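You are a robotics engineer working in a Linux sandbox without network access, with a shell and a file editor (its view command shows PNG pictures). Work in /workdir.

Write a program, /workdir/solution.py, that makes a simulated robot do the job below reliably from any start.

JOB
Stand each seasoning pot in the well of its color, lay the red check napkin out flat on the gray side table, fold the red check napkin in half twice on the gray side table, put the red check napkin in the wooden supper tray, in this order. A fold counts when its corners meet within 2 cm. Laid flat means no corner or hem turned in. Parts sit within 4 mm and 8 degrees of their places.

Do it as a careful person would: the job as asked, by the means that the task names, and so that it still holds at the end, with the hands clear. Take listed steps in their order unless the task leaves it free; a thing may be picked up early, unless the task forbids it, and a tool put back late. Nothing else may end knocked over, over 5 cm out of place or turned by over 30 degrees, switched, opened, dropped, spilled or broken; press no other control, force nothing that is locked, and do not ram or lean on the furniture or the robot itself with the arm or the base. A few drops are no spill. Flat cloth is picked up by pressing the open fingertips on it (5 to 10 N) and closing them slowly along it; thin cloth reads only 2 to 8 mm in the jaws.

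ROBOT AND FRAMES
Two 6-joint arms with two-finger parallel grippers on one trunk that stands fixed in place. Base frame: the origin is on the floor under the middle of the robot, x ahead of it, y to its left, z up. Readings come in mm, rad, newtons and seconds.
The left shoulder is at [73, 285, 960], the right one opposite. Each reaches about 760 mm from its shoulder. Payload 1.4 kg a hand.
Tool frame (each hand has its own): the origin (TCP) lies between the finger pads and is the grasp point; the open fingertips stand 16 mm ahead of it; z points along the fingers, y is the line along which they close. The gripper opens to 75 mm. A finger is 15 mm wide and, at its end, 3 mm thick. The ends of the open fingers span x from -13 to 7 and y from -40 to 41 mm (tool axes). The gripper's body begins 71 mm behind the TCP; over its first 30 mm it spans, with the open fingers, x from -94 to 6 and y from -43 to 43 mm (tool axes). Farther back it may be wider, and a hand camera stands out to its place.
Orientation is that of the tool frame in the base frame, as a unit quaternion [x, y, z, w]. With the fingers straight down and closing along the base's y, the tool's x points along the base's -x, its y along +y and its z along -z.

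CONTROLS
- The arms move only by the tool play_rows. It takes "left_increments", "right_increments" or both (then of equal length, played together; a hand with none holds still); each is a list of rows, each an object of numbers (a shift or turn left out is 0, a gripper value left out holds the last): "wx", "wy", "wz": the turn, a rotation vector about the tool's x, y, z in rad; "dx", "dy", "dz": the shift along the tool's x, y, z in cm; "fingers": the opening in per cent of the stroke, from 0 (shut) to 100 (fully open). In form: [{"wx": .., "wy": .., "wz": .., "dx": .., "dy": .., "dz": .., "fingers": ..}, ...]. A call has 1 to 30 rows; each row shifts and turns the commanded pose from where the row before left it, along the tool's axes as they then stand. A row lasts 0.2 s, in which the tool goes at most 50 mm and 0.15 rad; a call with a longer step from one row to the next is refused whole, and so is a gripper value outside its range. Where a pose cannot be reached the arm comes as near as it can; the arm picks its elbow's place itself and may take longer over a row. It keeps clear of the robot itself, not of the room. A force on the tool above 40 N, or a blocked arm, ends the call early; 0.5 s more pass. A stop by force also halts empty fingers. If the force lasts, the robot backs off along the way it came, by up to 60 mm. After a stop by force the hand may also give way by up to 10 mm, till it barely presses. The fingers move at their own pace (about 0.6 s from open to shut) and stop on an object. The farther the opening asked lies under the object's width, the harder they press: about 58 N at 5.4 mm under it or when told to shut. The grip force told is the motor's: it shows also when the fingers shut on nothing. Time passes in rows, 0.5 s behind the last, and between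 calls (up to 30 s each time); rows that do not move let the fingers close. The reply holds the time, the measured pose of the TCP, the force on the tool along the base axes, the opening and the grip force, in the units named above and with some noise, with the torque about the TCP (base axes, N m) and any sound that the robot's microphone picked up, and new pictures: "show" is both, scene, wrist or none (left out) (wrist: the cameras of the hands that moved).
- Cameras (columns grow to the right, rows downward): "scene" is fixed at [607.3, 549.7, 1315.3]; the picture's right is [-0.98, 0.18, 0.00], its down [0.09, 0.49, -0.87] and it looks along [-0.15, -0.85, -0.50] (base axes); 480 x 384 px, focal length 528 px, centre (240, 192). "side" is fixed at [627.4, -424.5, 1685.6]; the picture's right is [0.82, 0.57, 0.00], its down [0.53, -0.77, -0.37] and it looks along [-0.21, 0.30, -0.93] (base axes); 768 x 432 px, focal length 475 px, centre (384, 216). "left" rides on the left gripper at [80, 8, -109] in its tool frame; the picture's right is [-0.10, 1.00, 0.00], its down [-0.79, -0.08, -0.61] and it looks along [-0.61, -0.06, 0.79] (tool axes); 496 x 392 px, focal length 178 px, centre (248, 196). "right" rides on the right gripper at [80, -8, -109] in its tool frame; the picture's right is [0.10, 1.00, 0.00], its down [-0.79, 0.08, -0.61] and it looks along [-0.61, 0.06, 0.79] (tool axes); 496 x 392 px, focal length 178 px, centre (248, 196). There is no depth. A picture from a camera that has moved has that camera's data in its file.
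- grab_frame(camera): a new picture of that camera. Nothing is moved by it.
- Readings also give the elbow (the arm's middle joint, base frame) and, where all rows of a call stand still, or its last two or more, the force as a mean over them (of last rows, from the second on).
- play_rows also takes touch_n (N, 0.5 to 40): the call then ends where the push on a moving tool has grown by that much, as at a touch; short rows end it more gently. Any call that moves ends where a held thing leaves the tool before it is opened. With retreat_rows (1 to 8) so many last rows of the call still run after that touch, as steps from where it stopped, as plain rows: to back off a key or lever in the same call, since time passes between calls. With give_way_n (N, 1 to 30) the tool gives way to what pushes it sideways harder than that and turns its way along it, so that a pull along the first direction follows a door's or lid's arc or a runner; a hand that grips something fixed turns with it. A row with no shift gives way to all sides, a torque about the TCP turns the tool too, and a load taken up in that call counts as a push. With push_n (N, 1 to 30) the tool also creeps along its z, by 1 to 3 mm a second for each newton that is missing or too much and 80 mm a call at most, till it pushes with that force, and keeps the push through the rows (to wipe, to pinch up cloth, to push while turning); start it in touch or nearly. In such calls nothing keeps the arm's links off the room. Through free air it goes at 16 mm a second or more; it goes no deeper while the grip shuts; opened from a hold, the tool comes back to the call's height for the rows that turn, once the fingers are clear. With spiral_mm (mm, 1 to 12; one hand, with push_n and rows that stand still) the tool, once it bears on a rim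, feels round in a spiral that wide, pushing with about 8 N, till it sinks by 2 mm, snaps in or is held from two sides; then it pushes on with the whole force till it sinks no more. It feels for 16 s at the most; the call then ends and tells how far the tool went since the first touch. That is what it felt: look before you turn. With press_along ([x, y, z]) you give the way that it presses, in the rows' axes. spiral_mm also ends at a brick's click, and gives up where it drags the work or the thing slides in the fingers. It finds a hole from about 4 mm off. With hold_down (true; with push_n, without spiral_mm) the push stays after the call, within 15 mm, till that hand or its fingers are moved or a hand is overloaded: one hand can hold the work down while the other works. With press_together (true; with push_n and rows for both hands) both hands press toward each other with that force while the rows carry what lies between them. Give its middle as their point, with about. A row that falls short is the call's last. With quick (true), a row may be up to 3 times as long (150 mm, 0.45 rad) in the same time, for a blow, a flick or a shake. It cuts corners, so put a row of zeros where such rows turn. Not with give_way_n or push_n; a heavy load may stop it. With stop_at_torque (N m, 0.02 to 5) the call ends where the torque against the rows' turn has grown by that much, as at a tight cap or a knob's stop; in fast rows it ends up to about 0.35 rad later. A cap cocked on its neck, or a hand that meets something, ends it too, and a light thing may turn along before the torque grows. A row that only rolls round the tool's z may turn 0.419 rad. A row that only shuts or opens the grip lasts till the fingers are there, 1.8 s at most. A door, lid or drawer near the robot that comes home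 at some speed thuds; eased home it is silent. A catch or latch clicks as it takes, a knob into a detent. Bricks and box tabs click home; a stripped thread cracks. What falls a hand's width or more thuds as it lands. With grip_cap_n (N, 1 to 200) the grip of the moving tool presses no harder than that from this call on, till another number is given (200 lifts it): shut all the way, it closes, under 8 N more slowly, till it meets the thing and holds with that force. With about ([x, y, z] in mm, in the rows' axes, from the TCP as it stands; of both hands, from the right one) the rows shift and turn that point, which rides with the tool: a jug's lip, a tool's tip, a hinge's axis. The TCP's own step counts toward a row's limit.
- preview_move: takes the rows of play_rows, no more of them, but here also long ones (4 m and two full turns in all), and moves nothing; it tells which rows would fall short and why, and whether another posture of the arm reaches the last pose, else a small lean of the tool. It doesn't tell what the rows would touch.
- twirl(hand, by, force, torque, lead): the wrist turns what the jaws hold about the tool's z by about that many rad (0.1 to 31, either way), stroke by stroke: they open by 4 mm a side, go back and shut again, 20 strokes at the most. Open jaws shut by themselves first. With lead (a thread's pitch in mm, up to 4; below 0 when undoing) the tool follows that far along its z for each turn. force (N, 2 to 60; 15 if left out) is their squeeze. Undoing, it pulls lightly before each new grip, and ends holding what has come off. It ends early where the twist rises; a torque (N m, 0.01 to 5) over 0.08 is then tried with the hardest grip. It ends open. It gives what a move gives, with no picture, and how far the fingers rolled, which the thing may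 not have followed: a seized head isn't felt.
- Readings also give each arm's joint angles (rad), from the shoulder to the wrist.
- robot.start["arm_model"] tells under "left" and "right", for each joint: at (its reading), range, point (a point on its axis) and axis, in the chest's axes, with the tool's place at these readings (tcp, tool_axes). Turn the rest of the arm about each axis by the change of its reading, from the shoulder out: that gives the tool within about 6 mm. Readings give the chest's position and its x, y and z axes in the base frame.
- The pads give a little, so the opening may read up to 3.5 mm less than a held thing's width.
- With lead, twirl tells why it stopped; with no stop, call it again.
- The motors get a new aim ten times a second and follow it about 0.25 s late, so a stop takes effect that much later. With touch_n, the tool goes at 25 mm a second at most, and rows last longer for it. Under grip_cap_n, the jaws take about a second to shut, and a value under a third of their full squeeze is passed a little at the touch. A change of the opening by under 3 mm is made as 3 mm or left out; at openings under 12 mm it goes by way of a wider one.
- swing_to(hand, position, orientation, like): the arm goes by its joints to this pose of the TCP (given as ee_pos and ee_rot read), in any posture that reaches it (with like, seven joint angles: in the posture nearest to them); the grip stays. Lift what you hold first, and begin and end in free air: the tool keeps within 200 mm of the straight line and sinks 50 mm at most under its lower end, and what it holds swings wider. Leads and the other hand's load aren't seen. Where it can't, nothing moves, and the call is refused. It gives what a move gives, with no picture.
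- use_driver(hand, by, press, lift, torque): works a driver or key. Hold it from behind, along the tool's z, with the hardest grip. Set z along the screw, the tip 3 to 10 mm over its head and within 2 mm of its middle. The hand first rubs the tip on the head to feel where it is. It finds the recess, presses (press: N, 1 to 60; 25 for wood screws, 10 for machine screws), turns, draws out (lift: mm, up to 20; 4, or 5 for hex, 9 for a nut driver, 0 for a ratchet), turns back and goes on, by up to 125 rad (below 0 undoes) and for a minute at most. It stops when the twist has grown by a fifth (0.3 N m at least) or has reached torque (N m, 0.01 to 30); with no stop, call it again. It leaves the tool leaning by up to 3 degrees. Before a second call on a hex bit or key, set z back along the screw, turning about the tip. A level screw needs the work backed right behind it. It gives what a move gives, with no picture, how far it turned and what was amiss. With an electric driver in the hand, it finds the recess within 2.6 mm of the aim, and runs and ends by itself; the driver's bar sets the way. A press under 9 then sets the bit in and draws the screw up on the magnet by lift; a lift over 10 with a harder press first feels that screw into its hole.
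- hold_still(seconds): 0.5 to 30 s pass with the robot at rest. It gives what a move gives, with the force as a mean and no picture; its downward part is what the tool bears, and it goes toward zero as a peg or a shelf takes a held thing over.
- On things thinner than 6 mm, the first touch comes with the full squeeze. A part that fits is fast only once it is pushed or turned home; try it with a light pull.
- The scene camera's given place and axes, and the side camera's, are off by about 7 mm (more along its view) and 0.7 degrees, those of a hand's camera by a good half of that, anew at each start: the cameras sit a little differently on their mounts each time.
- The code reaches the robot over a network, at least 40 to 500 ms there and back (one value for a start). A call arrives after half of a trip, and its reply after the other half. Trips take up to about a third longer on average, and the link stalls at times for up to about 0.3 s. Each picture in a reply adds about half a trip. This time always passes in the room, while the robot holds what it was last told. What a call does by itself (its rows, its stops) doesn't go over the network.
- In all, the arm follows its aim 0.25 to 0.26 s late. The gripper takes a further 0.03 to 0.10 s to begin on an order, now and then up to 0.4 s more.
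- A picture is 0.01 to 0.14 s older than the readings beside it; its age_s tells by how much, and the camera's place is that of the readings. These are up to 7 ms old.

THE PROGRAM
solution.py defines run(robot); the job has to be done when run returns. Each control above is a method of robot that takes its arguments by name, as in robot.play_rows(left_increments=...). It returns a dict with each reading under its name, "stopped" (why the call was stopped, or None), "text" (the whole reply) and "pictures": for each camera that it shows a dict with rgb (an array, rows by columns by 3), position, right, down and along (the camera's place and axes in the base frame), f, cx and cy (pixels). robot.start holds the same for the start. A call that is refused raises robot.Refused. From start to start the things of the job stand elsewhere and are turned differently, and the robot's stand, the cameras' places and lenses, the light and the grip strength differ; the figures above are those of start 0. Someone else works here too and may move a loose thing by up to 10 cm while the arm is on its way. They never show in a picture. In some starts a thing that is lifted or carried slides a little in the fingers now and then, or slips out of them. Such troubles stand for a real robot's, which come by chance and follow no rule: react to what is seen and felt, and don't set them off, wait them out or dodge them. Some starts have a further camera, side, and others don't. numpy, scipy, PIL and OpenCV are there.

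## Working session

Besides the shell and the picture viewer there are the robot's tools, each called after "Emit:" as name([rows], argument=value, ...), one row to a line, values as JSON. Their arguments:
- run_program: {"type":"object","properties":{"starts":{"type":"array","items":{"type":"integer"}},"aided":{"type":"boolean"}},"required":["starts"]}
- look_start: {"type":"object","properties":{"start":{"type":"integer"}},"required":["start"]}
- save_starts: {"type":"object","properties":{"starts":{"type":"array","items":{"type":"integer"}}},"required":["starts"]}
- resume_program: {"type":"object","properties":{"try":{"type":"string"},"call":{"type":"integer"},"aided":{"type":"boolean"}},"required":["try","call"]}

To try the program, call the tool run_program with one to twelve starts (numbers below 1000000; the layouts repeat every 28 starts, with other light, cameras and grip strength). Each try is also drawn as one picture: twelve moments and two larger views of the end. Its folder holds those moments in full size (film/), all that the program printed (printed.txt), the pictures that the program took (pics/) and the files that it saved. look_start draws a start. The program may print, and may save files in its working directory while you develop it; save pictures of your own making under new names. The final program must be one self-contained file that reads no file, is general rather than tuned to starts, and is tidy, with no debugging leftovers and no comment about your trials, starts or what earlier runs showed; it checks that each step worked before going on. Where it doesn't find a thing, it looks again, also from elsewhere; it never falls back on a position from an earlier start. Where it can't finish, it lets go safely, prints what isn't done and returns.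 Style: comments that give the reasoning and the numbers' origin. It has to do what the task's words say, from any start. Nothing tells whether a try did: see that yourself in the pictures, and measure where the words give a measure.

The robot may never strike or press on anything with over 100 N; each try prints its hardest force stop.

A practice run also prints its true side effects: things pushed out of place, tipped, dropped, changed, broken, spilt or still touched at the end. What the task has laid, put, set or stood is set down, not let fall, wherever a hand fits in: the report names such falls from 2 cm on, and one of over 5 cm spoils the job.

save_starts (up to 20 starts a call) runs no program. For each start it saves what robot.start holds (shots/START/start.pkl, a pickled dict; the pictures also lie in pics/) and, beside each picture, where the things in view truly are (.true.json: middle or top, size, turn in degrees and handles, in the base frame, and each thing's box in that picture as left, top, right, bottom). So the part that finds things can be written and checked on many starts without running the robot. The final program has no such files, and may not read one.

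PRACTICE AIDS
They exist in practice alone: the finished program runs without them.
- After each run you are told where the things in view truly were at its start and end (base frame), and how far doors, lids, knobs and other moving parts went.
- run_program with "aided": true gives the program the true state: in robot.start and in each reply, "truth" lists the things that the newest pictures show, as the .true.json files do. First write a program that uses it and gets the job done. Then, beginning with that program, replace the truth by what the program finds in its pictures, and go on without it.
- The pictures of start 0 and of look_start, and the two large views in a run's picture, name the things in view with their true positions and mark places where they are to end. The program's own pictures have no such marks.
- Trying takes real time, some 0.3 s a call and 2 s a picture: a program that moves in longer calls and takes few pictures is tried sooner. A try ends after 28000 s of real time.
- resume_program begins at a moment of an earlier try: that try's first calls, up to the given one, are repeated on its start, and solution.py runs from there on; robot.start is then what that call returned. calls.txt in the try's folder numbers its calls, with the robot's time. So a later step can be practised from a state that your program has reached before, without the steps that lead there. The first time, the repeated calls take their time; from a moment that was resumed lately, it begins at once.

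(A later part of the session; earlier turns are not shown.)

```bash
cd /workdir && cat src/10_geometry.py src/20_view.py src/30_calib.py
```

```text
import cv2
import numpy as np
from scipy.spatial.transform import Rotation

# ---------------------------------------------------------------- dimensions
# All lengths are in mm. The sizes of the things were measured once, in pictures of them.
TABLE_Z = 740.0
TRAY_HALF = np.array([144.0, 114.0])   # outside; the wells are at the -x end
TRAY_RIM_Z, TRAY_FLOOR_Z, RING_Z = 764.0, 745.0, 762.0
BAY, BAY_HALF = np.array([27.0, 0, TRAY_FLOOR_Z]), np.array([109.0, 106.0])   # the compartment beside the wells
RING_RADIUS = 24.5
WELLS = np.array([[-111.2, (k - 1.5) * 54.33, RING_Z] for k in range(4)])
POT_RADIUS, POT_HEIGHT = 17.0, 57.0
# The tray stands in a corner of the room. In its frame: the wall behind it (x), the wall to its
# right (y), and the front, right side and top of boxes round other people's things and their leaning
# card on the table's left.
WALLS = (164.0, -170.0)
NEIGHBOURS = ((-250, 513, 750), (-45, 522, 810), (-135, 598, 830), (-135, 690, 905), (50, 535, 1100))

# The arms, from robot.start["arm_model"]; its third joint is fixed and is left out.
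SIDE = {"left": 1, "right": -1}
JOINT_MIN = np.array([-2.58, -1.535, 0.45, -1.535, 0.035, -2.059])   # 0.45: elbow nearly straight
JOINT_MAX = np.array([2.58, 2.059, 3.054, 1.535, 3.106, 2.059])
UPPER_ARM, FOREARM, WRIST_LINK = 264.0, np.array([245.0, 0, 60]), 74.0
WRIST_TO_TCP = np.array([-44.0, 0, -166.3])
DOWN = np.diag([-1.0, 1, -1])          # fingers straight down, closing along y
UP = np.array([0.0, 0, 1])
OTHER = {"left": "right", "right": "left"}
TRUNK_X, TRUNK_Z = 150.0, 1030.0       # a hand behind and below these meets the robot's trunk


class Trouble(Exception):
    """A step cannot be done as planned."""


# ------------------------------------------------------------------ geometry
def rot(v):
    return cv2.Rodrigues(np.asarray(v, float))[0]


def rotvec(R):
    return Rotation.from_matrix(R).as_rotvec()


def rot_x(a):
    return rot([a, 0, 0])


def rot_y(a):
    return rot([0, a, 0])


def rot_z(a):
    return rot([0, 0, a])


def unit(v):
    v = np.asarray(v, float)
    return v / (np.linalg.norm(v, axis=-1, keepdims=True) + 1e-9)


def ramp(x, zero, one):
    return np.clip((x - zero) / (one - zero), 0, 1)


def at(xy, z):
    return np.array([xy[0], xy[1], z], float)


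def wrap(degrees):
    return (degrees + 180) % 360 - 180


def towards(degrees):
    return np.array([np.cos(np.radians(degrees)), np.sin(np.radians(degrees)), 0])


def bearing(d):
    return np.degrees(np.arctan2(d[1], d[0]))


def aim(heading, lean=0.0):
    """Tool orientation with a level closing line: the fingers lean from straight down
    towards `heading` (both in degrees), and the camera is on the side they lean away from."""
    return rot_z(np.radians(heading)) @ rot_y(-np.radians(lean)) @ DOWN


def arm_base(hand):
    return np.array([60.0, 300.0 * SIDE[hand], 960.0])


def outward(hand, point):
    return unit(at(point - arm_base(hand), 0))


def forward(hand, q):
    """TCP position and orientation, and the places of shoulder, elbow and the two wrist joints."""
    s = -SIDE[hand]
    R = rot_z(s * q[0])
    joints = [arm_base(hand) + 20 * R[:, 0]]
    for turn, link in ((q[1], UPPER_ARM * UP), (q[2] - np.pi / 2, FOREARM),
                       (q[3] - np.pi / 2, -WRIST_LINK * UP)):
        R = R @ rot_y(turn)
        joints.append(joints[-1] + R @ link)
    R = R @ rot_x(-s * (q[4] - np.pi / 2)) @ rot_z(-s * q[5])
    return joints[-1] + R @ WRIST_TO_TCP, R @ DOWN, np.array(joints)


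def posture(hand, p, R):
    """Joint angles of the elbow-up posture, which are NaN where the arm is too short, and the
    places of the elbow and the two wrist joints. Here and below, poses may be stacked."""
    s = -SIDE[hand]
    M = R @ DOWN
    palm = p - M @ WRIST_TO_TCP
    x, y, z = np.moveaxis(palm - arm_base(hand), -1, 0)
    out = unit(np.stack([x, y, 0 * x], -1))
    along, across = (np.einsum("...i,...ij->j...", axis, M) for axis in (out, np.cross(UP, out)))
    pitch = np.arctan2(along[2], M[..., 2, 2])
    r, z = np.hypot(x, y) - 20 + WRIST_LINK * np.sin(pitch), z + WRIST_LINK * np.cos(pitch)
    a, b, c = UPPER_ARM, np.linalg.norm(FOREARM), np.hypot(r, z)
    shoulder = np.arctan2(r, z) - np.arccos(np.clip((a * a + c * c - b * b) / (2 * a * c), -1, 1))
    elbow = np.arccos(np.clip((c * c - a * a - b * b) / (2 * a * b), -1, 1)) + np.arctan2(FOREARM[2], FOREARM[0])
    q = np.stack([s * np.arctan2(y, x), shoulder, elbow, pitch - shoulder - elbow + np.pi,
                  np.pi / 2 + s * np.arcsin(np.clip(across[2], -1, 1)), -s * np.arctan2(across[0], across[1])], -1)

    def link(length, angle):
        return length * (np.sin(angle)[..., None] * out + np.cos(angle)[..., None] * UP)

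    places = arm_base(hand) + 20 * out + link(UPPER_ARM, shoulder), palm + link(WRIST_LINK, pitch), palm
    return np.where(((50 < c) & (c < a + b))[..., None], q, np.nan), places


def inverse(hand, p, R):
    q = posture(hand, p, R)[0]
    return None if np.isnan(q[0]) else q


HOME_JOINTS = inverse("right", np.array([290.0, -285, 980]), DOWN)


def between(a, b, t):
    """The pose at fraction t of the straight way from pose a to pose b."""
    return a[0] + t * (b[0] - a[0]), a[1] @ rot(t * rotvec(a[1].T @ b[1]))


def finger_hull(sign, opening):
    """Corners of one wedge-shaped finger in the tool frame."""
    half = opening / 2
    return np.array([[7, half, 16], [7, half + 3, 16], [-13, half, 16], [-13, half + 3, 16],
                     [7, half, -65], [7, half + 29, -58], [-94, half, -71],
                     [-94, half + 7, -71]]) * [1, sign, 1]


HAND_BODY = np.array([[x, y, z] for x, z in ((-94, -68), (8, -68), (0, -130)) for y in (-56, 56)], float)


FINGER_POINTS = 32


def carried(pose, points):
    """Points of the tool frame in the base frame."""
    return pose[0][..., None, :] + points @ np.swapaxes(pose[1], -1, -2)


def hand_points(hand, pose, opening):
    """Points that outline the fingers (the first FINGER_POINTS their ends), the body, the camera and the wrist."""
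    hulls = np.array([finger_hull(1, opening), finger_hull(-1, opening)])
    fingers = (hulls[:, :4] + np.linspace(0, 1, 9)[:, None, None, None] * (hulls[:, 4:] - hulls[:, :4])).reshape(-1, 3)
    rail = [[-96, y, -54] for y in (-45, -15, 15, 45)]
    camera = [[x, y + 8 * SIDE[hand], z] for x, z in ((70, -85), (108, -110), (85, -150)) for y in (-25, 0, 25)]
    # A motor stands out from the wrist by 95 mm, away from the shoulder.
    palm = pose[0] - pose[1] @ DOWN @ WRIST_TO_TCP
    out = unit((palm - arm_base(hand)) * [1, 1, 0])
    motor = [palm + x * out + y * np.cross(UP, out) for x, y in ((95, -30), (95, 30), (0, -45), (0, 45))]
    return np.concatenate([carried(pose, np.vstack([fingers, HAND_BODY, rail, camera])), np.stack(motor, -2)], -2)


def arm_balls(hand, pose):
    """Balls (rows of x, y, z, radius) that enclose the fingers, the hand's body, its camera, the wrist
    and the forearm, with the margin that the robot itself keeps between its arms."""
    elbow, wrist, palm = posture(hand, *pose)[1]
    parts = np.array([[-3, 0, 0, 24], [-22, 0, -32, 44], [-66, 24, -78, 46], [-66, -24, -78, 46], [-20, 24, -85, 46],
                      [-20, -24, -85, 46], [-44, 0, -150, 58], [82, 8 * SIDE[hand], -115, 46]], float)
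    motor = palm + 62 * unit((palm - arm_base(hand)) * [1, 1, 0])
    links = np.stack([motor] + [wrist + t * (elbow - wrist) for t in (0, 0.25, 0.5, 0.75, 1)], -2)
    centres = np.concatenate([carried(pose, parts[:, :3]), links], -2)
    return np.concatenate([centres, 0 * centres[..., :1] + np.r_[parts[:, 3], [46] * 6][:, None]], -1)


def gap_between(a, b):
    """The least gap between two sets of balls; leading axes are broadcast."""
    a, b = a[..., :, None, :], b[..., None, :, :]
    return (np.linalg.norm(a[..., :3] - b[..., :3], axis=-1) - a[..., 3] - b[..., 3]).min((-1, -2))


# ------------------------------------------------------------------ pictures
def sample(image, uv):
    """Bilinear look-up at picture points of any shape; zero outside the picture."""
    flat = np.clip(np.asarray(uv, np.float32).reshape(-1, 2) - 0.5, -1e4, 1e4)
    padded = np.zeros((-(-max(len(flat), 1) // 1000) * 1000, 2), np.float32)
    padded[:len(flat)] = flat
    values = cv2.remap(image, padded.reshape(-1, 1000, 2), None, cv2.INTER_LINEAR)
    return values.reshape((-1,) + image.shape[2:])[:len(flat)].reshape(np.shape(uv)[:-1] + image.shape[2:])


def project(camera, points):
    p, R, f, centre = camera
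    d = (np.asarray(points, float) - p) @ R
    return centre + f * d[..., :2] / np.maximum(d[..., 2:], 1e-3)


def chroma(image):
    """log(R/G) and log(G/B): colour that does not depend on how brightly a thing is lit."""
    log = np.log(np.maximum(image, 1))
    return log[..., 0] - log[..., 1], log[..., 1] - log[..., 2]


class View:
    """One picture, white-balanced, with the readings that belong to it."""

    def __init__(self, name, picture, reading):
        self.name = name
        image = picture["rgb"].astype(np.float32) + 4
        u, v = chroma(image)
        # The table and the walls are gray and fill most of every picture.
        gray = (abs(u) < 0.25) & (abs(v) < 0.25) & (image[..., 1] > 55)
        if gray.sum() > 500:
            image *= np.exp([-np.median(u[gray]), 0, np.median(v[gray])]).astype(np.float32)
        self.image = image
        u, v = chroma(cv2.GaussianBlur(image, (0, 0), 0.7))
        # The tray's wood has u about 0.4 and v about 0.6; red things have v near 0.
        self.wood = (ramp(v, 0.22, 0.36) * ramp(u, 0.08, 0.2) * ramp(u - v, 0.3, 0.12)).astype(np.float32)
        axes = np.array([picture["right"], picture["down"], picture["along"]], float).T
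        self.told = (np.array(picture["position"], float), Rotation.from_matrix(axes).as_matrix(),
                     picture["f"], np.array([picture["cx"], picture["cy"]]))
        self.camera = self.told
        self.free = np.ones(image.shape[:2], np.float32)
        if name in SIDE:
            self.joints = np.delete(reading[name + "_joint angles"], 2)
            self.read = read_pose(reading, name)
            self.tool = self.read
            self.opening = reading[name + "_gripper_width"]

    def project(self, points):
        return project(self.camera, points)

    def on_plane(self, uv, z):
        p, R, f, centre = self.camera
        uv = (np.asarray(uv, float) - centre) / f
        ray = np.concatenate([uv, np.ones(uv.shape[:-1] + (1,))], -1) @ R.T
        return p + ray * (z - p[2]) / np.minimum(ray[..., 2:], -1e-3)

    def hide(self, points, margin=3):
        """Mark the outline of a convex body as not to be looked at."""
        p, R = self.camera[:2]
        if np.all((points - p) @ R[:, 2] > 5):
            hull = cv2.convexHull(np.clip(self.project(points), -5e3, 5e3).astype(np.int32))
            cv2.fillConvexPoly(self.free, hull, 0)
            cv2.polylines(self.free, [hull], True, 0, 2 * margin)

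    def hide_hand(self, tool, opening, margin=3):
        p, R = tool
        for part in (finger_hull(1, opening), finger_hull(-1, opening), HAND_BODY):
            self.hide(p + part @ R.T, margin)

    def normals(self, points, tangents, inward):
        """Where edge points show, and the edges' normals in the picture, on the side of `inward`."""
        uv = self.project(points)
        t = unit(self.project(points + tangents) - uv)
        n = np.c_[-t[:, 1], t[:, 0]]
        return uv, n * np.sign(((self.project(points + inward) - uv) * n).sum(1))[:, None]

    def edges(self, inside, uv, n, reach):
        """Search along normals for the step from a region (`inside`, 0 to 1, behind the normal)
        to anything else. Returns the sub-pixel places and which were found."""
        s = np.arange(-reach - 2, reach + 2.01, 0.5)
        line = uv[:, None] + s[None, :, None] * n[:, None]
        colour, region, free = sample(self.image, line), sample(inside, line), sample(self.free, line) > 0.99
        i = np.arange(4, len(s) - 4)
        step = np.linalg.norm(colour[:, i + 1] - colour[:, i - 1], axis=2) / (colour[:, i].mean(2) + 20)
        score = (step * np.maximum(region[:, i - 4], region[:, i - 3])
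                 * (1 - np.minimum(region[:, i + 4], region[:, i + 3]))
                 * free[:, i - 4] * free[:, i + 4] * np.exp(-0.5 * (s[i] / reach) ** 2))
        k = i[score.argmax(1)]
        # The edge lies where the colour has gone half of the way from one side to the other.
        piece = colour[np.arange(len(uv))[:, None], k[:, None] + np.arange(-3, 4)]
        change = piece[:, -1] - piece[:, 0]
        gone = ((piece - piece[:, :1]) * change[:, None]).sum(2) / ((change ** 2).sum(1)[:, None] + 1e-6)
        offset = s[k] + 1.25 - 0.5 * np.clip(gone[:, 1:-1], 0, 1).sum(1)
        return uv + offset[:, None] * n, score.max(1) > 0.04


def read_pose(reading, hand):
    return np.array(reading[hand + "_ee_pos"], float), Rotation.from_quat(reading[hand + "_ee_rot"]).as_matrix()


# ---------------------------------------------------------- self-calibration
def place(frame, points):
    """Points of a frame on the table (x, y, turn) in the base frame."""
    return np.asarray(points, float) @ rot_z(frame[2]).T + [frame[0], frame[1], 0]


def within(frame, points):
    return (np.asarray(points, float) - [frame[0], frame[1], 0]) @ rot_z(frame[2])


def gravity_moments(hand, q):
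    """Rough moments (N m) of the arm's weight on shoulder, elbow and wrist, less their mid values."""
    p, R, joints = forward(hand, q)
    out = unit(np.r_[joints[0, :2] - arm_base(hand)[:2], 0])
    weights = np.array([joints[:2].mean(0), joints[1:3].mean(0), joints[2], p + R @ [-40, 0, -130]]) @ out
    newtons = np.array([12.0, 10, 4, 11])
    return np.array([newtons[k:] @ (weights[k:] - joints[j] @ out) for j, k in ((0, 0), (1, 1), (2, 3))]) / 1e3 - [9, 5, 0]


def tray_outline(eye):
    """Edges between wood and anything else as seen from `eye`, all in the tray's frame:
    points, tangents, and the direction away from the wood. The four rings come first."""
    a = np.linspace(0, 2 * np.pi, 28, endpoint=False)
    out = np.c_[np.cos(a), np.sin(a), 0 * a]
    parts = [(well + RING_RADIUS * out, np.cross(UP, out), -out) for well in WELLS]
    for axis in (0, 1):
        for sign in (-1, 1):
            n, t = sign * np.eye(3)[axis], np.eye(3)[1 - axis]
            # A wall that faces the camera shows its foot against the table, any other its rim.
            z = TABLE_Z if eye @ n > TRAY_HALF[axis] else TRAY_RIM_Z
            s = np.linspace(-1, 1, 24)[:, None] * (TRAY_HALF[1 - axis] - 4)
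            parts.append((n * TRAY_HALF[axis] + s * t + z * UP, np.tile(t, (24, 1)), np.tile(n, (24, 1))))
    return [np.vstack(x) for x in zip(*parts)]


def tray_template(step):
    """Grid points in the tray's frame, weighted +1 where wood should be and less than 0 around."""
    grid = np.mgrid[-176:177:step, -144:145:step].reshape(2, -1).T.astype(float)
    in_ring = np.linalg.norm(grid[:, None] - WELLS[:, :2], axis=2).min(1) < RING_RADIUS
    weight = np.where((abs(grid) < TRAY_HALF).all(1), np.where(in_ring, -0.3, 1), -1)
    return np.c_[grid, np.full(len(grid), 757.0)], weight


class Calibration:
    """An iterated Kalman filter for what the readings do not tell.

    The wrists are off by degrees, through fixed offsets of the joints and through sag, so the
    hands stray from their readings the more they leave their home posture. Every picture of
    the tray, whose shape is known, refines those errors, the cameras' mounts and the tray's
    place together. Pictures of the fingertips tie each camera to its hand.
    """

    # Spreads before any picture. An arm has 6 joint offsets (rad), 3 sags (rad per N m), its
    # camera's turn (rad) and shift (mm) on the mount, and shifts of its base and tool (mm).
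    ARM = ([0.008] * 3 + [0.05, 0.04, 0.05] + [0.001, 0.002, 0.005]
           + [0.007] * 3 + [4] * 3 + [3] * 3 + [2, 1, 3])
    FIXED = [0.012] * 3 + [8] * 3
    TRAY = [25, 25, 0.05]
    PLAY = np.radians([0.15, 0.15, 0.15, 0.25, 0.25, 0.25])   # of the joints, anew in each picture

    def __init__(self, tray, cameras):
        self.slots, spread = {}, list(self.TRAY)
        for name in cameras:
            part = self.ARM if name in SIDE else self.FIXED
            self.slots[name] = np.arange(len(spread), len(spread) + len(part))
            spread += part
        self.spread = np.array(spread)
        self.state = np.r_[tray, np.zeros(len(spread) - 3)]
        self.cov = np.eye(len(spread))   # in units of self.spread

    @property
    def tray(self):
        return self.state[:3]

    def joint_error(self, hand, q, state=None):
        x = (self.state if state is None else state)[self.slots[hand]]
        return x[:6] + np.r_[0, x[6:9] * gravity_moments(hand, q), 0, 0]

    def shift(self, hand, R, state=None):
        """What is left of the TCP's error after the joints' share, which counts from home."""
        x = (self.state if state is None else state)[self.slots[hand]]
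        strayed = forward(hand, HOME_JOINTS + x[:6])[0] - forward(hand, HOME_JOINTS)[0]
        return x[15:18] + R @ x[18:21] - strayed

    def true_tool(self, hand, q, read, state=None, play=0.0):
        p0, R0, _ = forward(hand, q)
        p1, R1, _ = forward(hand, q + self.joint_error(hand, q, state) + play)
        return read[0] + p1 - p0 + self.shift(hand, R1, state), R1 @ R0.T @ read[1]

    def read_joints(self, hand, pose):
        """The joint readings at which the hand truly has this pose, or all but, or None."""
        for short in (0, 4, 8, 12):
            q = inverse(hand, pose[0] - self.shift(hand, pose[1]) - short * outward(hand, pose[0]), pose[1])
            if q is not None:
                return q - self.joint_error(hand, q)
        return None

    def pose_view(self, view, state=None, play=0.0):
        state = self.state if state is None else state
        x = state[self.slots[view.name]]
        p, R, f, centre = view.told
        if view.name in SIDE:
            view.tool = tp, tR = self.true_tool(view.name, view.joints, view.read, state, play)
            rp, rR = view.read
            view.camera = (tp + tR @ (rR.T @ (p - rp) + x[12:15]), tR @ rot(x[9:12]) @ rR.T @ R, f, centre)
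        else:
            view.camera = (p + x[3:], rot(x[:3]) @ R, f, centre)

    def _solve(self, name, residual, noise, guess, robust=np.inf):
        """Gauss-Newton steps on state and joint play (both in units of their spreads, counted
        from the present state). Returns them, their covariance and the last residuals."""
        n = len(self.state)
        prior = np.eye(n + 6)
        prior[:n, :n] = np.linalg.inv(self.cov)
        active = np.r_[0:3, self.slots[name], n:n + 6 * (name in SIDE)]

        def evaluate(y):
            return residual(self.state + y[:n] * self.spread, y[n:] * self.PLAY)

        y = guess.copy()
        for _ in range(2):
            r = evaluate(y)
            J = np.zeros((len(r), n + 6))
            for i in active:
                J[:, i] = (evaluate(y + 1e-3 * np.eye(n + 6)[i]) - r) * 1e3
            w = 1 / (1 + (r / robust) ** 2) / noise ** 2
            info = J.T @ (J * w[:, None]) + prior
            y -= np.linalg.solve(info, J.T @ (w * r) + prior @ y)
        return y, np.linalg.inv(info)[:n, :n], evaluate(y)

    def _accept(self, y, cov):
        self.state = self.state + y[:len(self.state)] * self.spread
        self.cov = cov

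    def observe(self, name, residual, noise):
        """Take in a direct measurement; `residual` is a function of state and joint play."""
        self._accept(*self._solve(name, residual, noise, np.zeros(len(self.state) + 6))[:2])

    def loosen_tray(self, mm):
        """Allow for the tray having slid by about this much."""
        self.cov[:3, :3] += np.diag((np.array([mm, mm, mm / 300]) / self.spread[:3]) ** 2)

    def see_fingertips(self, views):
        """The fingers stay put in a hand's pictures while the background changes, so the brightest
        of several pictures shows their dark tips crisply."""
        view = views[-1]
        bright = np.max([v.image.mean(2) for v in views], axis=0)
        tips = np.array([[5.8, y, 15.5] for y in (-39.0, 39.0)])
        found = []
        for u, v in project(view.told, view.read[0] + tips @ view.read[1].T).astype(int):
            patch = cv2.resize(bright[v - 16:v + 24, u - 20:u + 20], None, fx=4, fy=4)
            dark = patch < (np.percentile(patch[-30:], 15) + np.median(patch[:30])) / 2
            _, labels, stats, _ = cv2.connectedComponentsWithStats(dark.astype(np.uint8))
            rows, cols = np.nonzero(labels == 1 + stats[1:, 4].argmax())
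            found.append([u - 20 + (cols[rows < rows.min() + 6].mean() + 0.5) / 4, v - 16 + rows.min() / 4])

        def residual(state, play):
            self.pose_view(view, state)
            return (view.project(view.tool[0] + tips @ view.tool[1].T) - found).ravel()

        if abs(residual(self.state, 0)).max() < 15:
            self.observe(view.name, residual, 0.5)

    def _coarse_turn(self, view):
        """The turn of the camera that lays the tray's shape best on the wood in the picture."""
        points, weight = tray_template(8)
        points = place(self.tray, points)
        wood = cv2.GaussianBlur(view.wood, (0, 0), 1.5) * view.free
        p, R, f, centre = view.camera
        turns = np.radians(np.mgrid[-9:9.1:1.5, -9:9.1:1.5, -6:6.1:3].reshape(3, -1).T)
        score = [sample(wood, project((p, R @ rot(t), f, centre), points)) @ weight - 1500 * t @ t for t in turns]
        return R @ rot(turns[np.argmax(score)])

    def see_tray(self, view, rough=False):
        """Fit the tray's outline and rings. On success the filter and view.camera are refined."""
        n = len(self.state)
        y, tray = np.zeros(n + 6), self.tray
        self.pose_view(view)
        if rough:
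            view.camera = (view.camera[0], self._coarse_turn(view)) + view.camera[2:]
        for reach in (10, 6, 3, 2) if rough else (5, 3, 2):
            eye = rot_z(-tray[2]) @ (view.camera[0] - at(tray, 0))
            points, tangents, outward = tray_outline(eye)
            turn = rot_z(tray[2]).T
            uv, normal = view.normals(place(tray, points), tangents @ turn, outward @ turn)
            edge, found = view.edges(view.wood, uv, normal, reach)
            # A search that is wider than a ring would catch the wrong side of it.
            ring_size = np.ptp(uv[:112].reshape(4, 28, 2), axis=1).min(1).repeat(28)
            found[:112] &= ring_size > 4 * reach
            # Wood is grainy and shaded towards its edges, which makes it look a little smaller.
            edge += np.repeat([0.15, 0.55, 0.45], [84, 28, 96])[:, None] * normal
            if found.sum() < 30:
                self.pose_view(view)
                return False

            def residual(state, play):
                self.pose_view(view, state, play)
                return ((view.project(place(state, points[found])) - edge[found]) * normal[found]).sum(1)

            # Errors of neighbouring edge points go together, so each counts for little.
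            y, cov, r = self._solve(view.name, residual, 0.75 * reach, y, 0.3 * reach if reach < 10 else 30)
            tray = self.tray + y[:3] * self.spread[:3]
        visible = sample(view.free, uv) > 0.99
        visible[:112] &= ring_size > 4 * reach
        surprise = y[:n] @ np.linalg.solve(self.cov, y[:n]) + y[n:] @ y[n:]
        view.stats = (int(found.sum()), int(visible.sum()), int((abs(r) < 1).sum()), round(float(np.median(abs(r))), 2), round(surprise))
        if (abs(r) < 1).sum() < 0.55 * visible.sum() or surprise > 60:
            self.pose_view(view)
            return False
        self._accept(y, cov)
        return True


def find_tray(views):
    """The tray's rough place (x, y, turn), from the wood that all pictures show on the table's level."""
    step = 8
    grid = np.stack(np.mgrid[0:1000:step, -1000:1000:step], -1)
    points = np.concatenate([grid, np.full(grid.shape[:2] + (1,), 757)], -1)
    # The fixed cameras know their places better than the hands do.
    wood = sum(sample(v.wood, v.project(points)) * (0.3 if v.name in SIDE else 1) for v in views)
    weight = tray_template(step)[1].reshape(45, 37).astype(np.float32)
    best = (0, None)
    for turn in range(-20, 21, 4):
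        kernel = cv2.warpAffine(np.pad(weight, 8), cv2.getRotationMatrix2D((26, 30), turn, 1), (53, 61))
        score = cv2.filter2D(wood.astype(np.float32), -1, kernel, borderType=cv2.BORDER_CONSTANT)
        i = np.unravel_index(score.argmax(), score.shape)
        if score[i] > best[0]:
            best = (score[i], np.r_[grid[i], np.radians(turn)])
    # A third of the tray's 1000 grid points must have shown wood.
    return best[1] if best[0] > 300 else None
```

```bash
cd /workdir && cat src/40_rig.py
```

```text
# -------------------------------------------------------------------- motion
class Rig:
    """Both arms, commanded by true poses: (position, rotation) pairs in the base frame."""

    def __init__(self, robot):
        self.robot, self.reading = robot, robot.start
        self.command = {hand: read_pose(self.reading, hand) for hand in SIDE}
        self.touched = {}   # hand: its height when a stop or a push last shifted its command
        self.fixed = [name for name in robot.start["pictures"] if name not in SIDE]
        self.cal = Calibration(np.zeros(3), self.fixed + list(SIDE))
        self.room = None   # the tray's frame at the start, which tells where the walls are
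        self.pots = {}   # colour: middle of the cap, for the pots that stand somewhere
        self.handled = None   # the colour of the pot that the fingers are meant to touch

    def joints(self, hand):
        return np.delete(self.reading[hand + "_joint angles"], 2)

    def tool(self, hand):
        """Where the hand is."""
        return self.cal.true_tool(hand, self.joints(hand), read_pose(self.reading, hand))

    def goal(self, hand):
        """Where the hand was last told to be."""
        q = inverse(hand, *self.command[hand])
        return self.cal.true_tool(hand, self.joints(hand) if q is None else q, self.command[hand])

    def opening(self, hand):
        return self.reading[hand + "_gripper_width"]

    def clearance(self, hand, pose, opening=75.0, ignore=None):
        """The least gap between the hand and the trunk or the room, pots included and the table's top left out."""
        points = hand_points(hand, pose, opening)
        x, y, z = np.moveaxis(points, -1, 0)
        u, v, _ = np.moveaxis(within(self.room, points), -1, 0)
        gaps = [WALLS[0] - u, v - WALLS[1], np.maximum(x - TRUNK_X, z - TRUNK_Z)]
        gaps += [np.max([front - u, right - v, z - top], 0) for front, right, top in NEIGHBOURS]
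        gaps += [np.maximum(np.hypot(x - cap[0], y - cap[1]) - POT_RADIUS, z - cap[2] - CAP_RISE)
                 for colour, cap in self.pots.items() if colour != ignore]
        return np.min(gaps, (0, -1))

    def slack(self, hand, pose):
        """How far (rad) the arm stays from its joints' limits in this pose; below 0 out of reach."""
        q = self.cal.read_joints(hand, pose)
        return -1.0 if q is None else min((q - JOINT_MIN).min(), (JOINT_MAX - q).min())

    def play(self, rows, **options):
        """Play rows for one or both hands; returns why they stopped early, or None."""
        self.reading = self.robot.play_rows(**{hand + "_increments": r for hand, r in rows.items()}, **options)
        lost = self.reading["stopped"] or "push_n" in options or "out of reach" in self.reading["text"]
        for hand in rows:
            p, R = self.command[hand]
            for row in rows[hand]:
                p = p + R @ [10 * row.get(k, 0) for k in ("dx", "dy", "dz")]
                R = R @ rot([row.get(k, 0) for k in ("wx", "wy", "wz")])
            self.command[hand] = p, R
            # A stop or a push shifts the command by an unknown amount. The reading stands in
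            # for it, and does so well once the hand has come free of what it touched.
            height = self.tool(hand)[0][2]
            if lost or height > self.touched.get(hand, np.inf) + 8:
                self.command[hand] = read_pose(self.reading, hand)
                self.touched[hand] = height if lost else np.inf
        return self.reading["stopped"]

    def move(self, paths, step=40.0, opening=None, **options):
        """Go along straight lines through lists of poses, one list for each hand that moves,
        by `step` mm a row at the most. Returns why the move stopped early, or None."""
        true = {hand: self.goal(hand) for hand in paths}
        told = {hand: self.command[hand] for hand in paths}
        rows = {hand: [] for hand in paths}
        width = {hand: self.opening(hand) if opening is None else opening for hand in paths}
        least = {hand: min(0, self.clearance(hand, true[hand], width[hand], self.handled) - 1) for hand in paths}
        for poses in zip(*paths.values()):
            ends = dict(zip(paths, poses))
            count = int(max(max(np.linalg.norm(p - true[hand][0]) / step,
                                np.linalg.norm(rotvec(true[hand][1].T @ R)) / min(0.13, step / 120))
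                            for hand, (p, R) in ends.items())) + 1
            for hand in paths:
                for i in range(count):
                    pose = between(true[hand], ends[hand], (i + 1) / count)
                    q = self.cal.read_joints(hand, pose)
                    if q is None or self.clearance(hand, pose, width[hand], self.handled) < least[hand]:
                        raise Trouble(f"the {hand} hand has no way to {ends[hand][0].round()}")
                    (p0, R0), (p1, R1) = told[hand], forward(hand, q)[:2]
                    row = np.r_[R0.T @ (p1 - p0) / 10, rotvec(R0.T @ R1)].tolist()
                    rows[hand].append(dict(zip(("dx", "dy", "dz", "wx", "wy", "wz"), row)))
                    told[hand] = p1, R1
            true = ends
        for r in rows.values():
            if opening is not None:
                r[0]["fingers"] = opening / 0.75
        for first in range(0, len(r), 30):
            if self.play({hand: r[first:first + 30] for hand, r in rows.items()}, **options):
                return self.reading["stopped"]
        return None

    def go(self, paths, **options):
        """A move through free air, where nothing should stop it."""
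        stopped = self.move(paths, **options)
        if stopped:
            raise Trouble(stopped)

    def grip(self, openings, **options):
        self.play({hand: [{"fingers": mm / 0.75}] for hand, mm in openings.items()}, **options)

    def look(self, name):
        """A new picture, placed by the calibration, with the hands masked out."""
        view = View(name, self.robot.grab_frame(camera=name)["pictures"][name], self.reading)
        self.cal.pose_view(view)
        if name in SIDE:
            view.hide_hand(view.tool, view.opening)
        return view

    def travel(self, hand, pose, opening=None, step=40.0):
        """Go from one pose above all things to another, by the roomiest of a few ways."""
        start = self.goal(hand)
        floor = min(start[0][2], pose[0][2])
        hub = np.array([330.0, 240 * SIDE[hand], max(floor, 930)])
        out, back = [(p - 110 * outward(hand, p) + 20 * UP, R) for p, R in (start, pose)]
        ways = [[pose], [(pose[0], start[1]), pose], [(start[0], pose[1]), pose], [back, pose], [out, pose],
                [out, back, pose], [(hub, start[1]), (hub, pose[1]), pose]]
        q0, q1 = inverse(hand, *start), inverse(hand, *pose)
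        if q0 is not None and q1 is not None:
            arc = [forward(hand, q)[:2] for q in np.linspace(q0, q1, int(abs(q1 - q0).max() / 0.25) + 2)[1:-1]]
            ways.append([(at(p, max(p[2], floor)), R) for p, R in arc] + [pose])
        other = arm_balls(OTHER[hand], self.goal(OTHER[hand]))

        def gap(pose):
            return min(self.clearance(hand, pose, self.opening(hand)), gap_between(arm_balls(hand, pose), other) + 10)

        enough = min(20, gap(start) - 2, gap(pose) - 2)

        def room(way):
            poses = [between(a, b, t) for a, b in zip([start] + way, way) for t in np.linspace(0, 1, 4 + 12 // len(way))[1:]]
            if min(self.slack(hand, pose) for pose in poses) < 0:
                return -np.inf
            return min([enough] + [gap(pose) for pose in poses])

        self.go({hand: max(ways, key=room)}, opening=opening, step=step)

    def settle(self, hand, pose, tolerance=0.8):
        """The soft joints come to rest a little off their command; move it until they don't."""
        for _ in range(3):
            miss = pose[0] - self.tool(hand)[0]
            if np.linalg.norm(miss) > tolerance:
                self.go({hand: [(self.goal(hand)[0] + miss, pose[1])]}, step=10)

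    def rise(self, hands, mm, **options):
        self.go({hand: [(self.goal(hand)[0] + mm * UP, self.goal(hand)[1])] for hand in hands}, **options)

    def press(self, hand, rows, newtons, **options):
        """Press straight down, however the hand leans."""
        return self.play({hand: rows}, push_n=newtons, press_along=(-self.tool(hand)[1][2]).tolist(), **options)

    def park(self, hand):
        """High up in front of its own shoulder, out of the other hand's way."""
        self.travel(hand, (np.array([215.0, 320 * SIDE[hand], 1000]), aim(0, 5)))

    def look_from(self, hand, pose):
        self.travel(hand, pose)
        return self.look(hand)

    def vantage(self, hand, target, height, heading, lean, tilt=0.0):
        """A pose with the TCP at `height` from which the camera sees `target` just above the
        fingertips. It leans further if the arm is too short, and stands further ahead if the trunk
        is in the way. None if there is no such pose."""
        for more, ahead in [(5 * k, 0) for k in range(9)] + [(0, 20 * k) for k in range(1, 8)]:
            R = aim(heading, lean + more) @ rot_x(np.radians(tilt))
            sight = R @ [-0.33, 0, 0.94]
            camera = R @ [80, 0, -109]
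            p = target + sight * (height + camera[2] - target[2]) / sight[2] - camera + [ahead, 0, 0]
            if self.slack(hand, (p, R)) > 0.1 and self.clearance(hand, (p, R)) > 25:
                return p, R
        return None

    def calibrate(self):
        """Find the tray, then look at it with each hand from several sides. Returns the pictures."""
        views = [View(name, picture, self.reading) for name, picture in self.robot.start["pictures"].items()]
        tray = find_tray(views)
        if tray is None:
            raise Trouble("the tray is not to be seen")
        self.cal.state[:3] = tray
        for view in views:
            if view.name in self.fixed:
                self.cal.see_tray(view, rough=True)
        self.room = self.cal.tray.copy()
        self.park("left")
        tours = {"right": [(-110, 0, 960, 0, 10, 0), (-90, 30, 900, -40, 5, 10), (-100, 60, 940, -30, 15, -10),
                           (-140, 20, 880, 15, 0, -8), (-80, 90, 960, 10, 15, 12)],
                 "left": [(-70, 60, 960, -70, 30, 0), (-90, 60, 900, -45, 35, 12), (-60, 80, 920, -90, 30, -15),
                          (-60, 70, 990, -60, 40, 0), (-70, 90, 880, -65, 25, 5)]}
        seen = []
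        for hand, tour in tours.items():
            poses = [self.vantage(hand, place(self.cal.tray, [x, y, 750]), *angles) for x, y, *angles in tour]
            views = [self.look_from(hand, pose) for pose in poses if pose]
            self.cal.see_fingertips(views)
            fits = 0
            for view in views + views[:2]:
                view.free[:] = 1
                self.cal.pose_view(view)
                view.hide_hand(view.tool, view.opening)
                fits += self.cal.see_tray(view, rough=fits < 2)
            if fits < 2:
                raise Trouble(f"the {hand} hand's camera does not find the tray")
            self.park(hand)
            seen += views
        self.room = self.cal.tray.copy()
        return seen
```

```bash
cd /workdir && cat src/50_potsight.py src/55_pots.py
```

```text
# --------------------------------------------------------------- seeing pots
COLOURS = ("green", "red", "black", "white")   # of the wells, from the tray's right to its left
# A cap is a dome of this radius and rise, with seven holes in its top. Places of pots are
# those of the dome's base, CAP_HEIGHT above the foot.
CAP_RADIUS, CAP_RISE, CAP_HEIGHT, HOLE_RING = 15.5, 6.5, 50.5, 4.8


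class Map:
    """A picture laid out on a level plane: brightness and chroma (as logs) on a grid in x and y."""

    def __init__(self, view, low, high, z, step):
        self.low, self.step, self.view, self.z = np.array(low[:2], float), step, view, z
        self.xy = np.stack(np.meshgrid(np.arange(low[0], high[0], step), np.arange(low[1], high[1], step),
                                       indexing="ij"), -1)
        uv = view.project(np.concatenate([self.xy, np.full(self.xy.shape[:2] + (1,), z)], -1))
        self.rgb = sample(view.image, uv)
        self.seen = (sample(view.free, uv) > 0.99).astype(np.float32)
        gray = np.median(view.image[view.free > 0].mean(1))
        self.features = np.dstack([np.log(np.maximum(self.rgb.mean(2), 1) / gray), *chroma(self.rgb)])

    def read(self, layer, xy):
        return sample(layer, ((xy - self.low) / self.step + 0.5)[..., ::-1])

    def mean(self, layer, radius):
        n = 2 * int(radius / self.step) + 1
        disc = cv2.getStructuringElement(cv2.MORPH_ELLIPSE, (n, n)).astype(np.float32)
        return cv2.filter2D(layer, -1, disc / disc.sum())

    def lean(self, xy):
        """How far the line of sight to these points goes sideways for each mm that it rises."""
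        return (self.view.camera[0][:2] - xy) / (self.view.camera[0][2] - self.z)

    def open_sides(self, xy, out):
        """Which directions from a cap at xy show the background; the others show the pot's body."""
        lean = self.lean(xy)
        return (lean @ out.T < 0.08 + 0.25 * np.linalg.norm(lean, axis=-1, keepdims=True)).astype(np.float32)

    def dome(self, xy, out):
        """The points, counted from xy, where the outline of a cap there has these normals."""
        lean = self.lean(xy)[..., None, :] * CAP_RISE
        along = (lean * out).sum(-1, keepdims=True)
        return (CAP_RADIUS ** 2 * out + along * lean) / np.hypot(CAP_RADIUS, along)


def circle(count):
    a = np.linspace(0, 2 * np.pi, count, endpoint=False)
    return np.c_[np.cos(a), np.sin(a)]


def stands_out(colour, inside, outside):
    """How far features differ from others in the way that a pot of this colour does."""
    d = inside - outside
    return np.hypot(d[..., 1], d[..., 2]) + {"white": 1.5, "black": -1.0}.get(colour, 0) * d[..., 0]


def pot_coloured(colour, features):
    """The caps measure u = -0.6 (green), 1.0 (red) and 0 (the others); the black one is 0.7
    darker than the table, the white one 0.6 brighter, but no brighter than that in the shade."""
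    bright, u, v = np.moveaxis(features, -1, 0)
    if colour == "green":
        return ramp(u, -0.15, -0.3)
    if colour == "red":
        return ramp(u, 0.5, 0.7) * ramp(v, 0.4, 0.25)
    return ramp(abs(u), 0.16, 0.1) * (ramp(bright, -0.4, -0.2) if colour == "white" else ramp(bright, -0.15, -0.35))


def cap_scores(plane, colour):
    """For each point of a map at cap height: how much it looks like the middle of such a cap
    (0 to 1), and whether that could be told."""
    # The napkin has checks in two of the colours, but none is as large as a cap.
    pure = ramp(plane.mean(pot_coloured(colour, plane.features), 14), 0.5, 0.75 if colour == "black" else 0.85)
    if colour == "black":
        # A shadow may be as dark, but it has neither holes nor a gleam.
        bright = cv2.GaussianBlur(plane.features[..., 0], (0, 0), 0.8 / plane.step)
        speckle = plane.mean((bright - cv2.GaussianBlur(bright, (0, 0), 3 / plane.step)) ** 2, 9)
        pure *= ramp(speckle, 0.02 ** 2, 0.055 ** 2)
    inside, around = plane.mean(plane.features, 11), plane.mean(plane.features, 3)
    out = circle(16)
    rim = plane.xy[:, :, None] + plane.dome(plane.xy, out) + 6 * out
    weight = plane.open_sides(plane.xy, out) * (plane.read(plane.mean(plane.seen, 3), rim) > 0.9)
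    contrast = ramp(stands_out(colour, inside[:, :, None], plane.read(around, rim)), 0.1, 0.35)
    told = (plane.mean(plane.seen, 11) > 0.9) & (weight.sum(2) >= 5)
    return pure * ((contrast * weight).sum(2) / (weight.sum(2) + 1e-6)) ** 2 * told, told


def fit_holes(view, colour, guess):
    """The middle of a black or white cap near `guess` by its seven holes, or None."""
    plane = Map(view, guess - 28, guess + 28, guess[2] + CAP_RISE, 0.5)

    def dots(layer):
        return cv2.GaussianBlur(layer, (0, 0), 1.0) - cv2.GaussianBlur(layer, (0, 0), 3.5)

    grid = np.stack(np.mgrid[-7.5:7.6:0.5, -7.5:7.6:0.5], -1)[:, :, None]
    picture = dots(plane.features[..., 0] * (1 if colour == "black" else -1))
    disc = (np.linalg.norm(grid[:, :, 0], axis=2) < 7.6).astype(np.float32)
    score = 0
    for turn in range(6):
        holes = np.vstack([[0, 0], HOLE_RING * circle(36)[turn::6]])
        pattern = dots(np.exp(-0.5 * ((grid - holes) ** 2).sum(3)).sum(2).astype(np.float32))
        score = np.maximum(score, np.nan_to_num(cv2.matchTemplate(picture, pattern, cv2.TM_CCOEFF_NORMED, mask=disc)))
    if score.max() < 0.68:   # holes correlate by 0.8 or more, grain and edges by 0.6 at most
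        return None
    return at(plane.xy[15:-15, 15:-15][score > 0.9 * score.max()].mean(0), guess[2])


def fit_outline(view, colour, guess):
    """The middle of the cap near `guess` by the side of its outline that stands free, or None."""
    plane = Map(view, guess - 55, guess + 55, guess[2], 1.0)
    score = cap_scores(plane, colour)[0] * (np.linalg.norm(plane.xy - guess[:2], axis=2) < 20)
    if score.max() < 0.45:
        return None
    centre = plane.xy[score > 0.9 * score.max()].mean(0)
    out, radii = circle(48), np.arange(-7, 7.1, 0.5)
    for _ in range(4):
        rim = plane.dome(centre, out)
        rays = centre + rim + radii[:, None, None] * out
        line = plane.read(cv2.GaussianBlur(plane.features, (0, 0), 0.8), rays.swapaxes(0, 1))
        step = stands_out(colour, line[:, :-4], line[:, 4:])
        step = np.maximum(step - 0.5 * step.max(1, keepdims=True), 0) * (step.max(1, keepdims=True) > 0.08)
        use = (plane.open_sides(centre, out) > 0) & (plane.read(plane.seen, rays[:-6]).min(0) > 0.9) & step.any(1)
        if use.sum() < 12:
            return None
        miss = (step @ radii[2:-2])[use] / step[use].sum(1)
        shift = np.zeros(2)
        for _ in range(5):
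            w = 1 / (1 + (miss - out[use] @ shift) ** 2)
            shift = np.linalg.solve(out[use].T @ (out[use] * w[:, None]) + 0.1 * np.eye(2), out[use].T @ (w * miss))
        centre = centre + shift
    return at(centre, guess[2]) if w.mean() > 0.5 else None


def steepness(view, point):
    return unit(view.camera[0] - point)[2]


def fit_cap(view, colour, guess):
    """Gray outlines get lost among shadows, but there the holes show well, unless seen very flatly."""
    by_holes = colour in ("black", "white") and steepness(view, guess) > 0.6
    return (fit_holes if by_holes else fit_outline)(view, colour, guess)


def find_pots(views, tray, colours):
    """Where pots stand on the table: the views have to show a cap at the same place,
    and a close fit in one of them has to bear it out."""
    corners = place(tray, [[-260, WALLS[1], 0], [WALLS[0], 495, 0]])
    planes = [Map(view, corners[0], corners[1], TABLE_Z + CAP_HEIGHT, 2.0) for view in views]
    xy = planes[0].xy
    on_table = (abs((xy - tray[:2]) @ rot_z(tray[2])[:2, :2]) > TRAY_HALF + 8).any(2)
    found = {}
    for colour in colours:
        scores, told = np.array([cap_scores(plane, colour) for plane in planes]).swapaxes(0, 1)
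        near = np.array([cv2.dilate(s, np.ones((5, 5))) for s in scores]) * told
        score = (scores + near).sum(0) / (2 * told.sum(0) + 2) * on_table
        for _ in range(8):
            i = np.unravel_index(score.argmax(), score.shape)
            if score[i] < 0.3:
                break
            guess = at(xy[i], planes[0].z)
            fits = [fit_cap(view, colour, guess) for view, sees in zip(views, told)
                    if sees[i] and steepness(view, guess) > 0.6]
            if any(fit is not None for fit in fits):
                found[colour] = np.median([fit for fit in fits if fit is not None], axis=0)
                break
            score[np.linalg.norm(xy - xy[i], axis=2) < 20] = 0
    return found


# -------------------------------------------------------------- seating pots
POT_HAND = "right"   # the tray and all places where pots stand are within its reach
GRIP_DEPTH = 6.0     # of the TCP under the cap's dome: the fingertips stay above the tray's rim
CARRY_Z = 817.0      # of a carried pot's foot: over the other pots (802) and the heaped napkin


def well_top(rig, colour):
    """Where the cap of a seated pot is."""
    return place(rig.cal.tray, at(WELLS[COLOURS.index(colour)], TRAY_FLOOR_Z + CAP_HEIGHT))


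def survey_pots(rig, colours, height):
    """Look over the whole free table for these pots."""
    spots = ((-200, -50, -15), (-190, 90, 0), (-180, 230, 15), (-150, 370, 35), (-30, 340, 30), (-40, 210, 15))
    poses = [rig.vantage(POT_HAND, place(rig.room, [x, y, TABLE_Z + CAP_HEIGHT]), height, heading, 5)
             for x, y, heading in spots]
    rig.grip({POT_HAND: 75})
    views = [rig.look_from(POT_HAND, pose) for pose in poses[::-1] if pose]
    for colour in colours:
        rig.pots.pop(colour, None)
    rig.pots.update(find_pots(views, rig.cal.tray, colours))


def plan_pot(rig, colour):
    """How to hold a pot: a merit and the hand's orientations at the pot and at its well. Both have
    the same lean, so that the pot stays upright. Upright fingers are the most exact, but beside
    the wall only a hand that leans towards it has room. None if there is no room at all."""
    plans = []
    for lean in range(0, 49, 8):
        ends = []
        for top, opening, enough in ((rig.pots[colour], 52, 18), (well_top(rig, colour), 44, 9)):
            options = [(-99, 0)]
            for heading in range(-120, 121, 15):
                poses = [(top + (z - GRIP_DEPTH) * UP, aim(heading, lean)) for z in (0, 25, 77)]
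                if min(rig.slack(POT_HAND, pose) for pose in poses[::2]) > 0.1:
                    gap = min(rig.clearance(POT_HAND, pose, opening, colour) for pose in poses)
                    options.append((min(gap, enough) - abs(heading) / 90, heading))
            ends.append(max(options))
        if min(ends)[0] > 2:
            plans.append((ends[0][0] + ends[1][0] - lean / 16, aim(ends[0][1], lean), aim(ends[1][1], lean)))
    return max(plans, key=lambda plan: plan[0], default=None)


def holds_pot(rig):
    return 28 < rig.opening(POT_HAND) < 38   # a pot reads 33


def pick_pot(rig, colour, R):
    """Take the pot by its cap and lift it. Returns where its foot is in the tool frame, or None."""
    top = rig.pots[colour]
    rig.travel(POT_HAND, (top + (77 - GRIP_DEPTH) * UP, R), opening=52)
    # Look from close by: that is more exact, and the pot may have been moved meanwhile.
    fits = []
    for height in (71, 45):
        rig.go({POT_HAND: [(top + height * UP, R)]})
        fits.append(fit_cap(rig.look(POT_HAND), colour, top))
        top = top if fits[-1] is None else fits[-1]
    if all(fit is None for fit in fits):
        rig.rise([POT_HAND], 40)
        return None
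    rig.pots[colour] = top
    rig.go({POT_HAND: [(top + 30 * UP, R)]})
    rig.settle(POT_HAND, (top + 30 * UP, R), 1.5)
    if not rig.move({POT_HAND: [(rig.goal(POT_HAND)[0] - (30 + GRIP_DEPTH) * UP, R)]}, step=12):
        rig.grip({POT_HAND: 0}, grip_cap_n=35)
    if not holds_pot(rig):
        rig.grip({POT_HAND: 52})
        rig.rise([POT_HAND], 77, step=20)
        return None
    p, R = rig.tool(POT_HAND)
    foot = R.T @ (at(top, TABLE_Z) - p) * [1, 0, 1]   # the closing fingers have centred it
    del rig.pots[colour]
    rig.move({POT_HAND: [(rig.goal(POT_HAND)[0] + (CARRY_Z - TABLE_Z) * UP, R)]}, step=15)
    return foot


def look_at_tray(rig, hand):
    """Fit the tray in a new picture of this hand. It is light and may have slid, and leaving
    it some freedom also takes up what the hand strays in just this posture."""
    view = rig.look(hand)
    if holds_pot(rig):
        view.hide(view.tool[0] + np.array([[x, y, z] for x in (-22, 22) for y in (-22, 22) for z in (-50, 15)]))
    rig.cal.loosen_tray(3)
    if not rig.cal.see_tray(view):
        LOG('   tray not fitted', getattr(view, 'stats', None))
        rig.cal.loosen_tray(20)
        rig.cal.see_tray(view, rough=True)
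    return view


def let_pot_go(rig):
    """Open just enough to clear the neighbours, and rise."""
    rig.grip({POT_HAND: 44})
    rig.rise([POT_HAND], 75, step=15)


def put_pot(rig, colour, R, foot, origin):
    """Carry the held pot to its well and seat it. If it won't go in, stand it where it was."""
    def pose(z):
        return at(well_top(rig, colour), z) - R @ foot, R

    def foot_z():
        p, R = rig.tool(POT_HAND)
        return (p + R @ foot)[2]

    def sink(mm):
        rig.move({POT_HAND: [(rig.goal(POT_HAND)[0] - mm * UP, R)]}, step=5)
        LOG('   foot', round(foot_z(), 1), rig.reading['right_ft_force'])

    try:
        rig.travel(POT_HAND, pose(CARRY_Z), step=25)
    except Trouble:
        if not holds_pot(rig):
            return False
        raise
    for feel_round in (False, True):
        look_at_tray(rig, POT_HAND)
        if not holds_pot(rig) or rig.move({POT_HAND: [pose(RING_Z + 7)]}, step=12):
            break
        rig.settle(POT_HAND, pose(RING_Z + 7))
        DEBUG_HOVER(rig, colour, pose(RING_Z + 7), foot)
        # The arm gives by about 1 mm for each newton, so a pot that meets the ring bears lightly.
        sink(15)
        if foot_z() < RING_Z - 2.5:
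            sink(foot_z() - TRAY_FLOOR_Z)
        elif feel_round:
            rig.press(POT_HAND, [{}] * 6, 6, spiral_mm=7)
        if holds_pot(rig) and foot_z() < RING_Z - 7:   # the well is 17 deep
            let_pot_go(rig)
            return True
        rig.rise([POT_HAND], CARRY_Z - foot_z(), step=15)
    if holds_pot(rig):
        rig.travel(POT_HAND, (origin[0] + (CARRY_Z - TABLE_Z) * UP, origin[1]), step=25)
        rig.move({POT_HAND: [(origin[0] + 20 * UP, origin[1])]}, step=12)
        rig.press(POT_HAND, [{}] * 12, 4)
        let_pot_go(rig)
    return False


def unseated_pots(rig):
    """The colours whose cap does not show over its well, seen from two sides if need be."""
    missing = list(COLOURS)
    for heading in (0, -25):
        pose = rig.vantage(POT_HAND, place(rig.cal.tray, [WELLS[0, 0], 0, 800]), 910, heading, 0)
        if missing and pose:
            rig.travel(POT_HAND, pose, opening=75)
            view = look_at_tray(rig, POT_HAND)
            fits = {colour: fit_cap(view, colour, well_top(rig, colour)) for colour in missing}
            LOG('check', {c: None if f is None else (f - well_top(rig, c))[:2].round(1).tolist() for c, f in fits.items()})
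            missing = [colour for colour, fit in fits.items()
                       if fit is None or np.linalg.norm(fit - well_top(rig, colour)) > 5]
    return missing


def seat_pots(rig):
    todo, lost = list(COLOURS), True
    for attempt in range(12):
        if not todo:
            todo = unseated_pots(rig)
            if not todo:
                return
            lost = True
        if lost:
            survey_pots(rig, todo, 930 - 20 * (attempt % 3))
            LOG('survey', {c: p[:2].round().tolist() for c, p in rig.pots.items() if c in todo})
        plans = [(plan_pot(rig, colour), colour) for colour in todo if colour in rig.pots]
        # The pot with most room goes first, which makes room for the others.
        plans = sorted((plan for plan in plans if plan[0]), key=lambda plan: -plan[0][0])
        lost = True
        if plans:
            (_, R_pot, R_well), colour = plans[0]
            rig.handled = colour
            LOG('plan', colour, [ANGLES(R) for R in (R_pot, R_well)])
            foot = pick_pot(rig, colour, R_pot)
            origin = (rig.goal(POT_HAND)[0] - (CARRY_Z - TABLE_Z) * UP, R_pot)
            if foot is not None and put_pot(rig, colour, R_well, foot, origin):
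                todo.remove(colour)
                rig.pots[colour], lost = well_top(rig, colour), False
            LOG('done', colour, foot is not None, not lost, rig.reading['t'])
    raise Trouble("not seated: the " + ", ".join(todo) + " pot")
```

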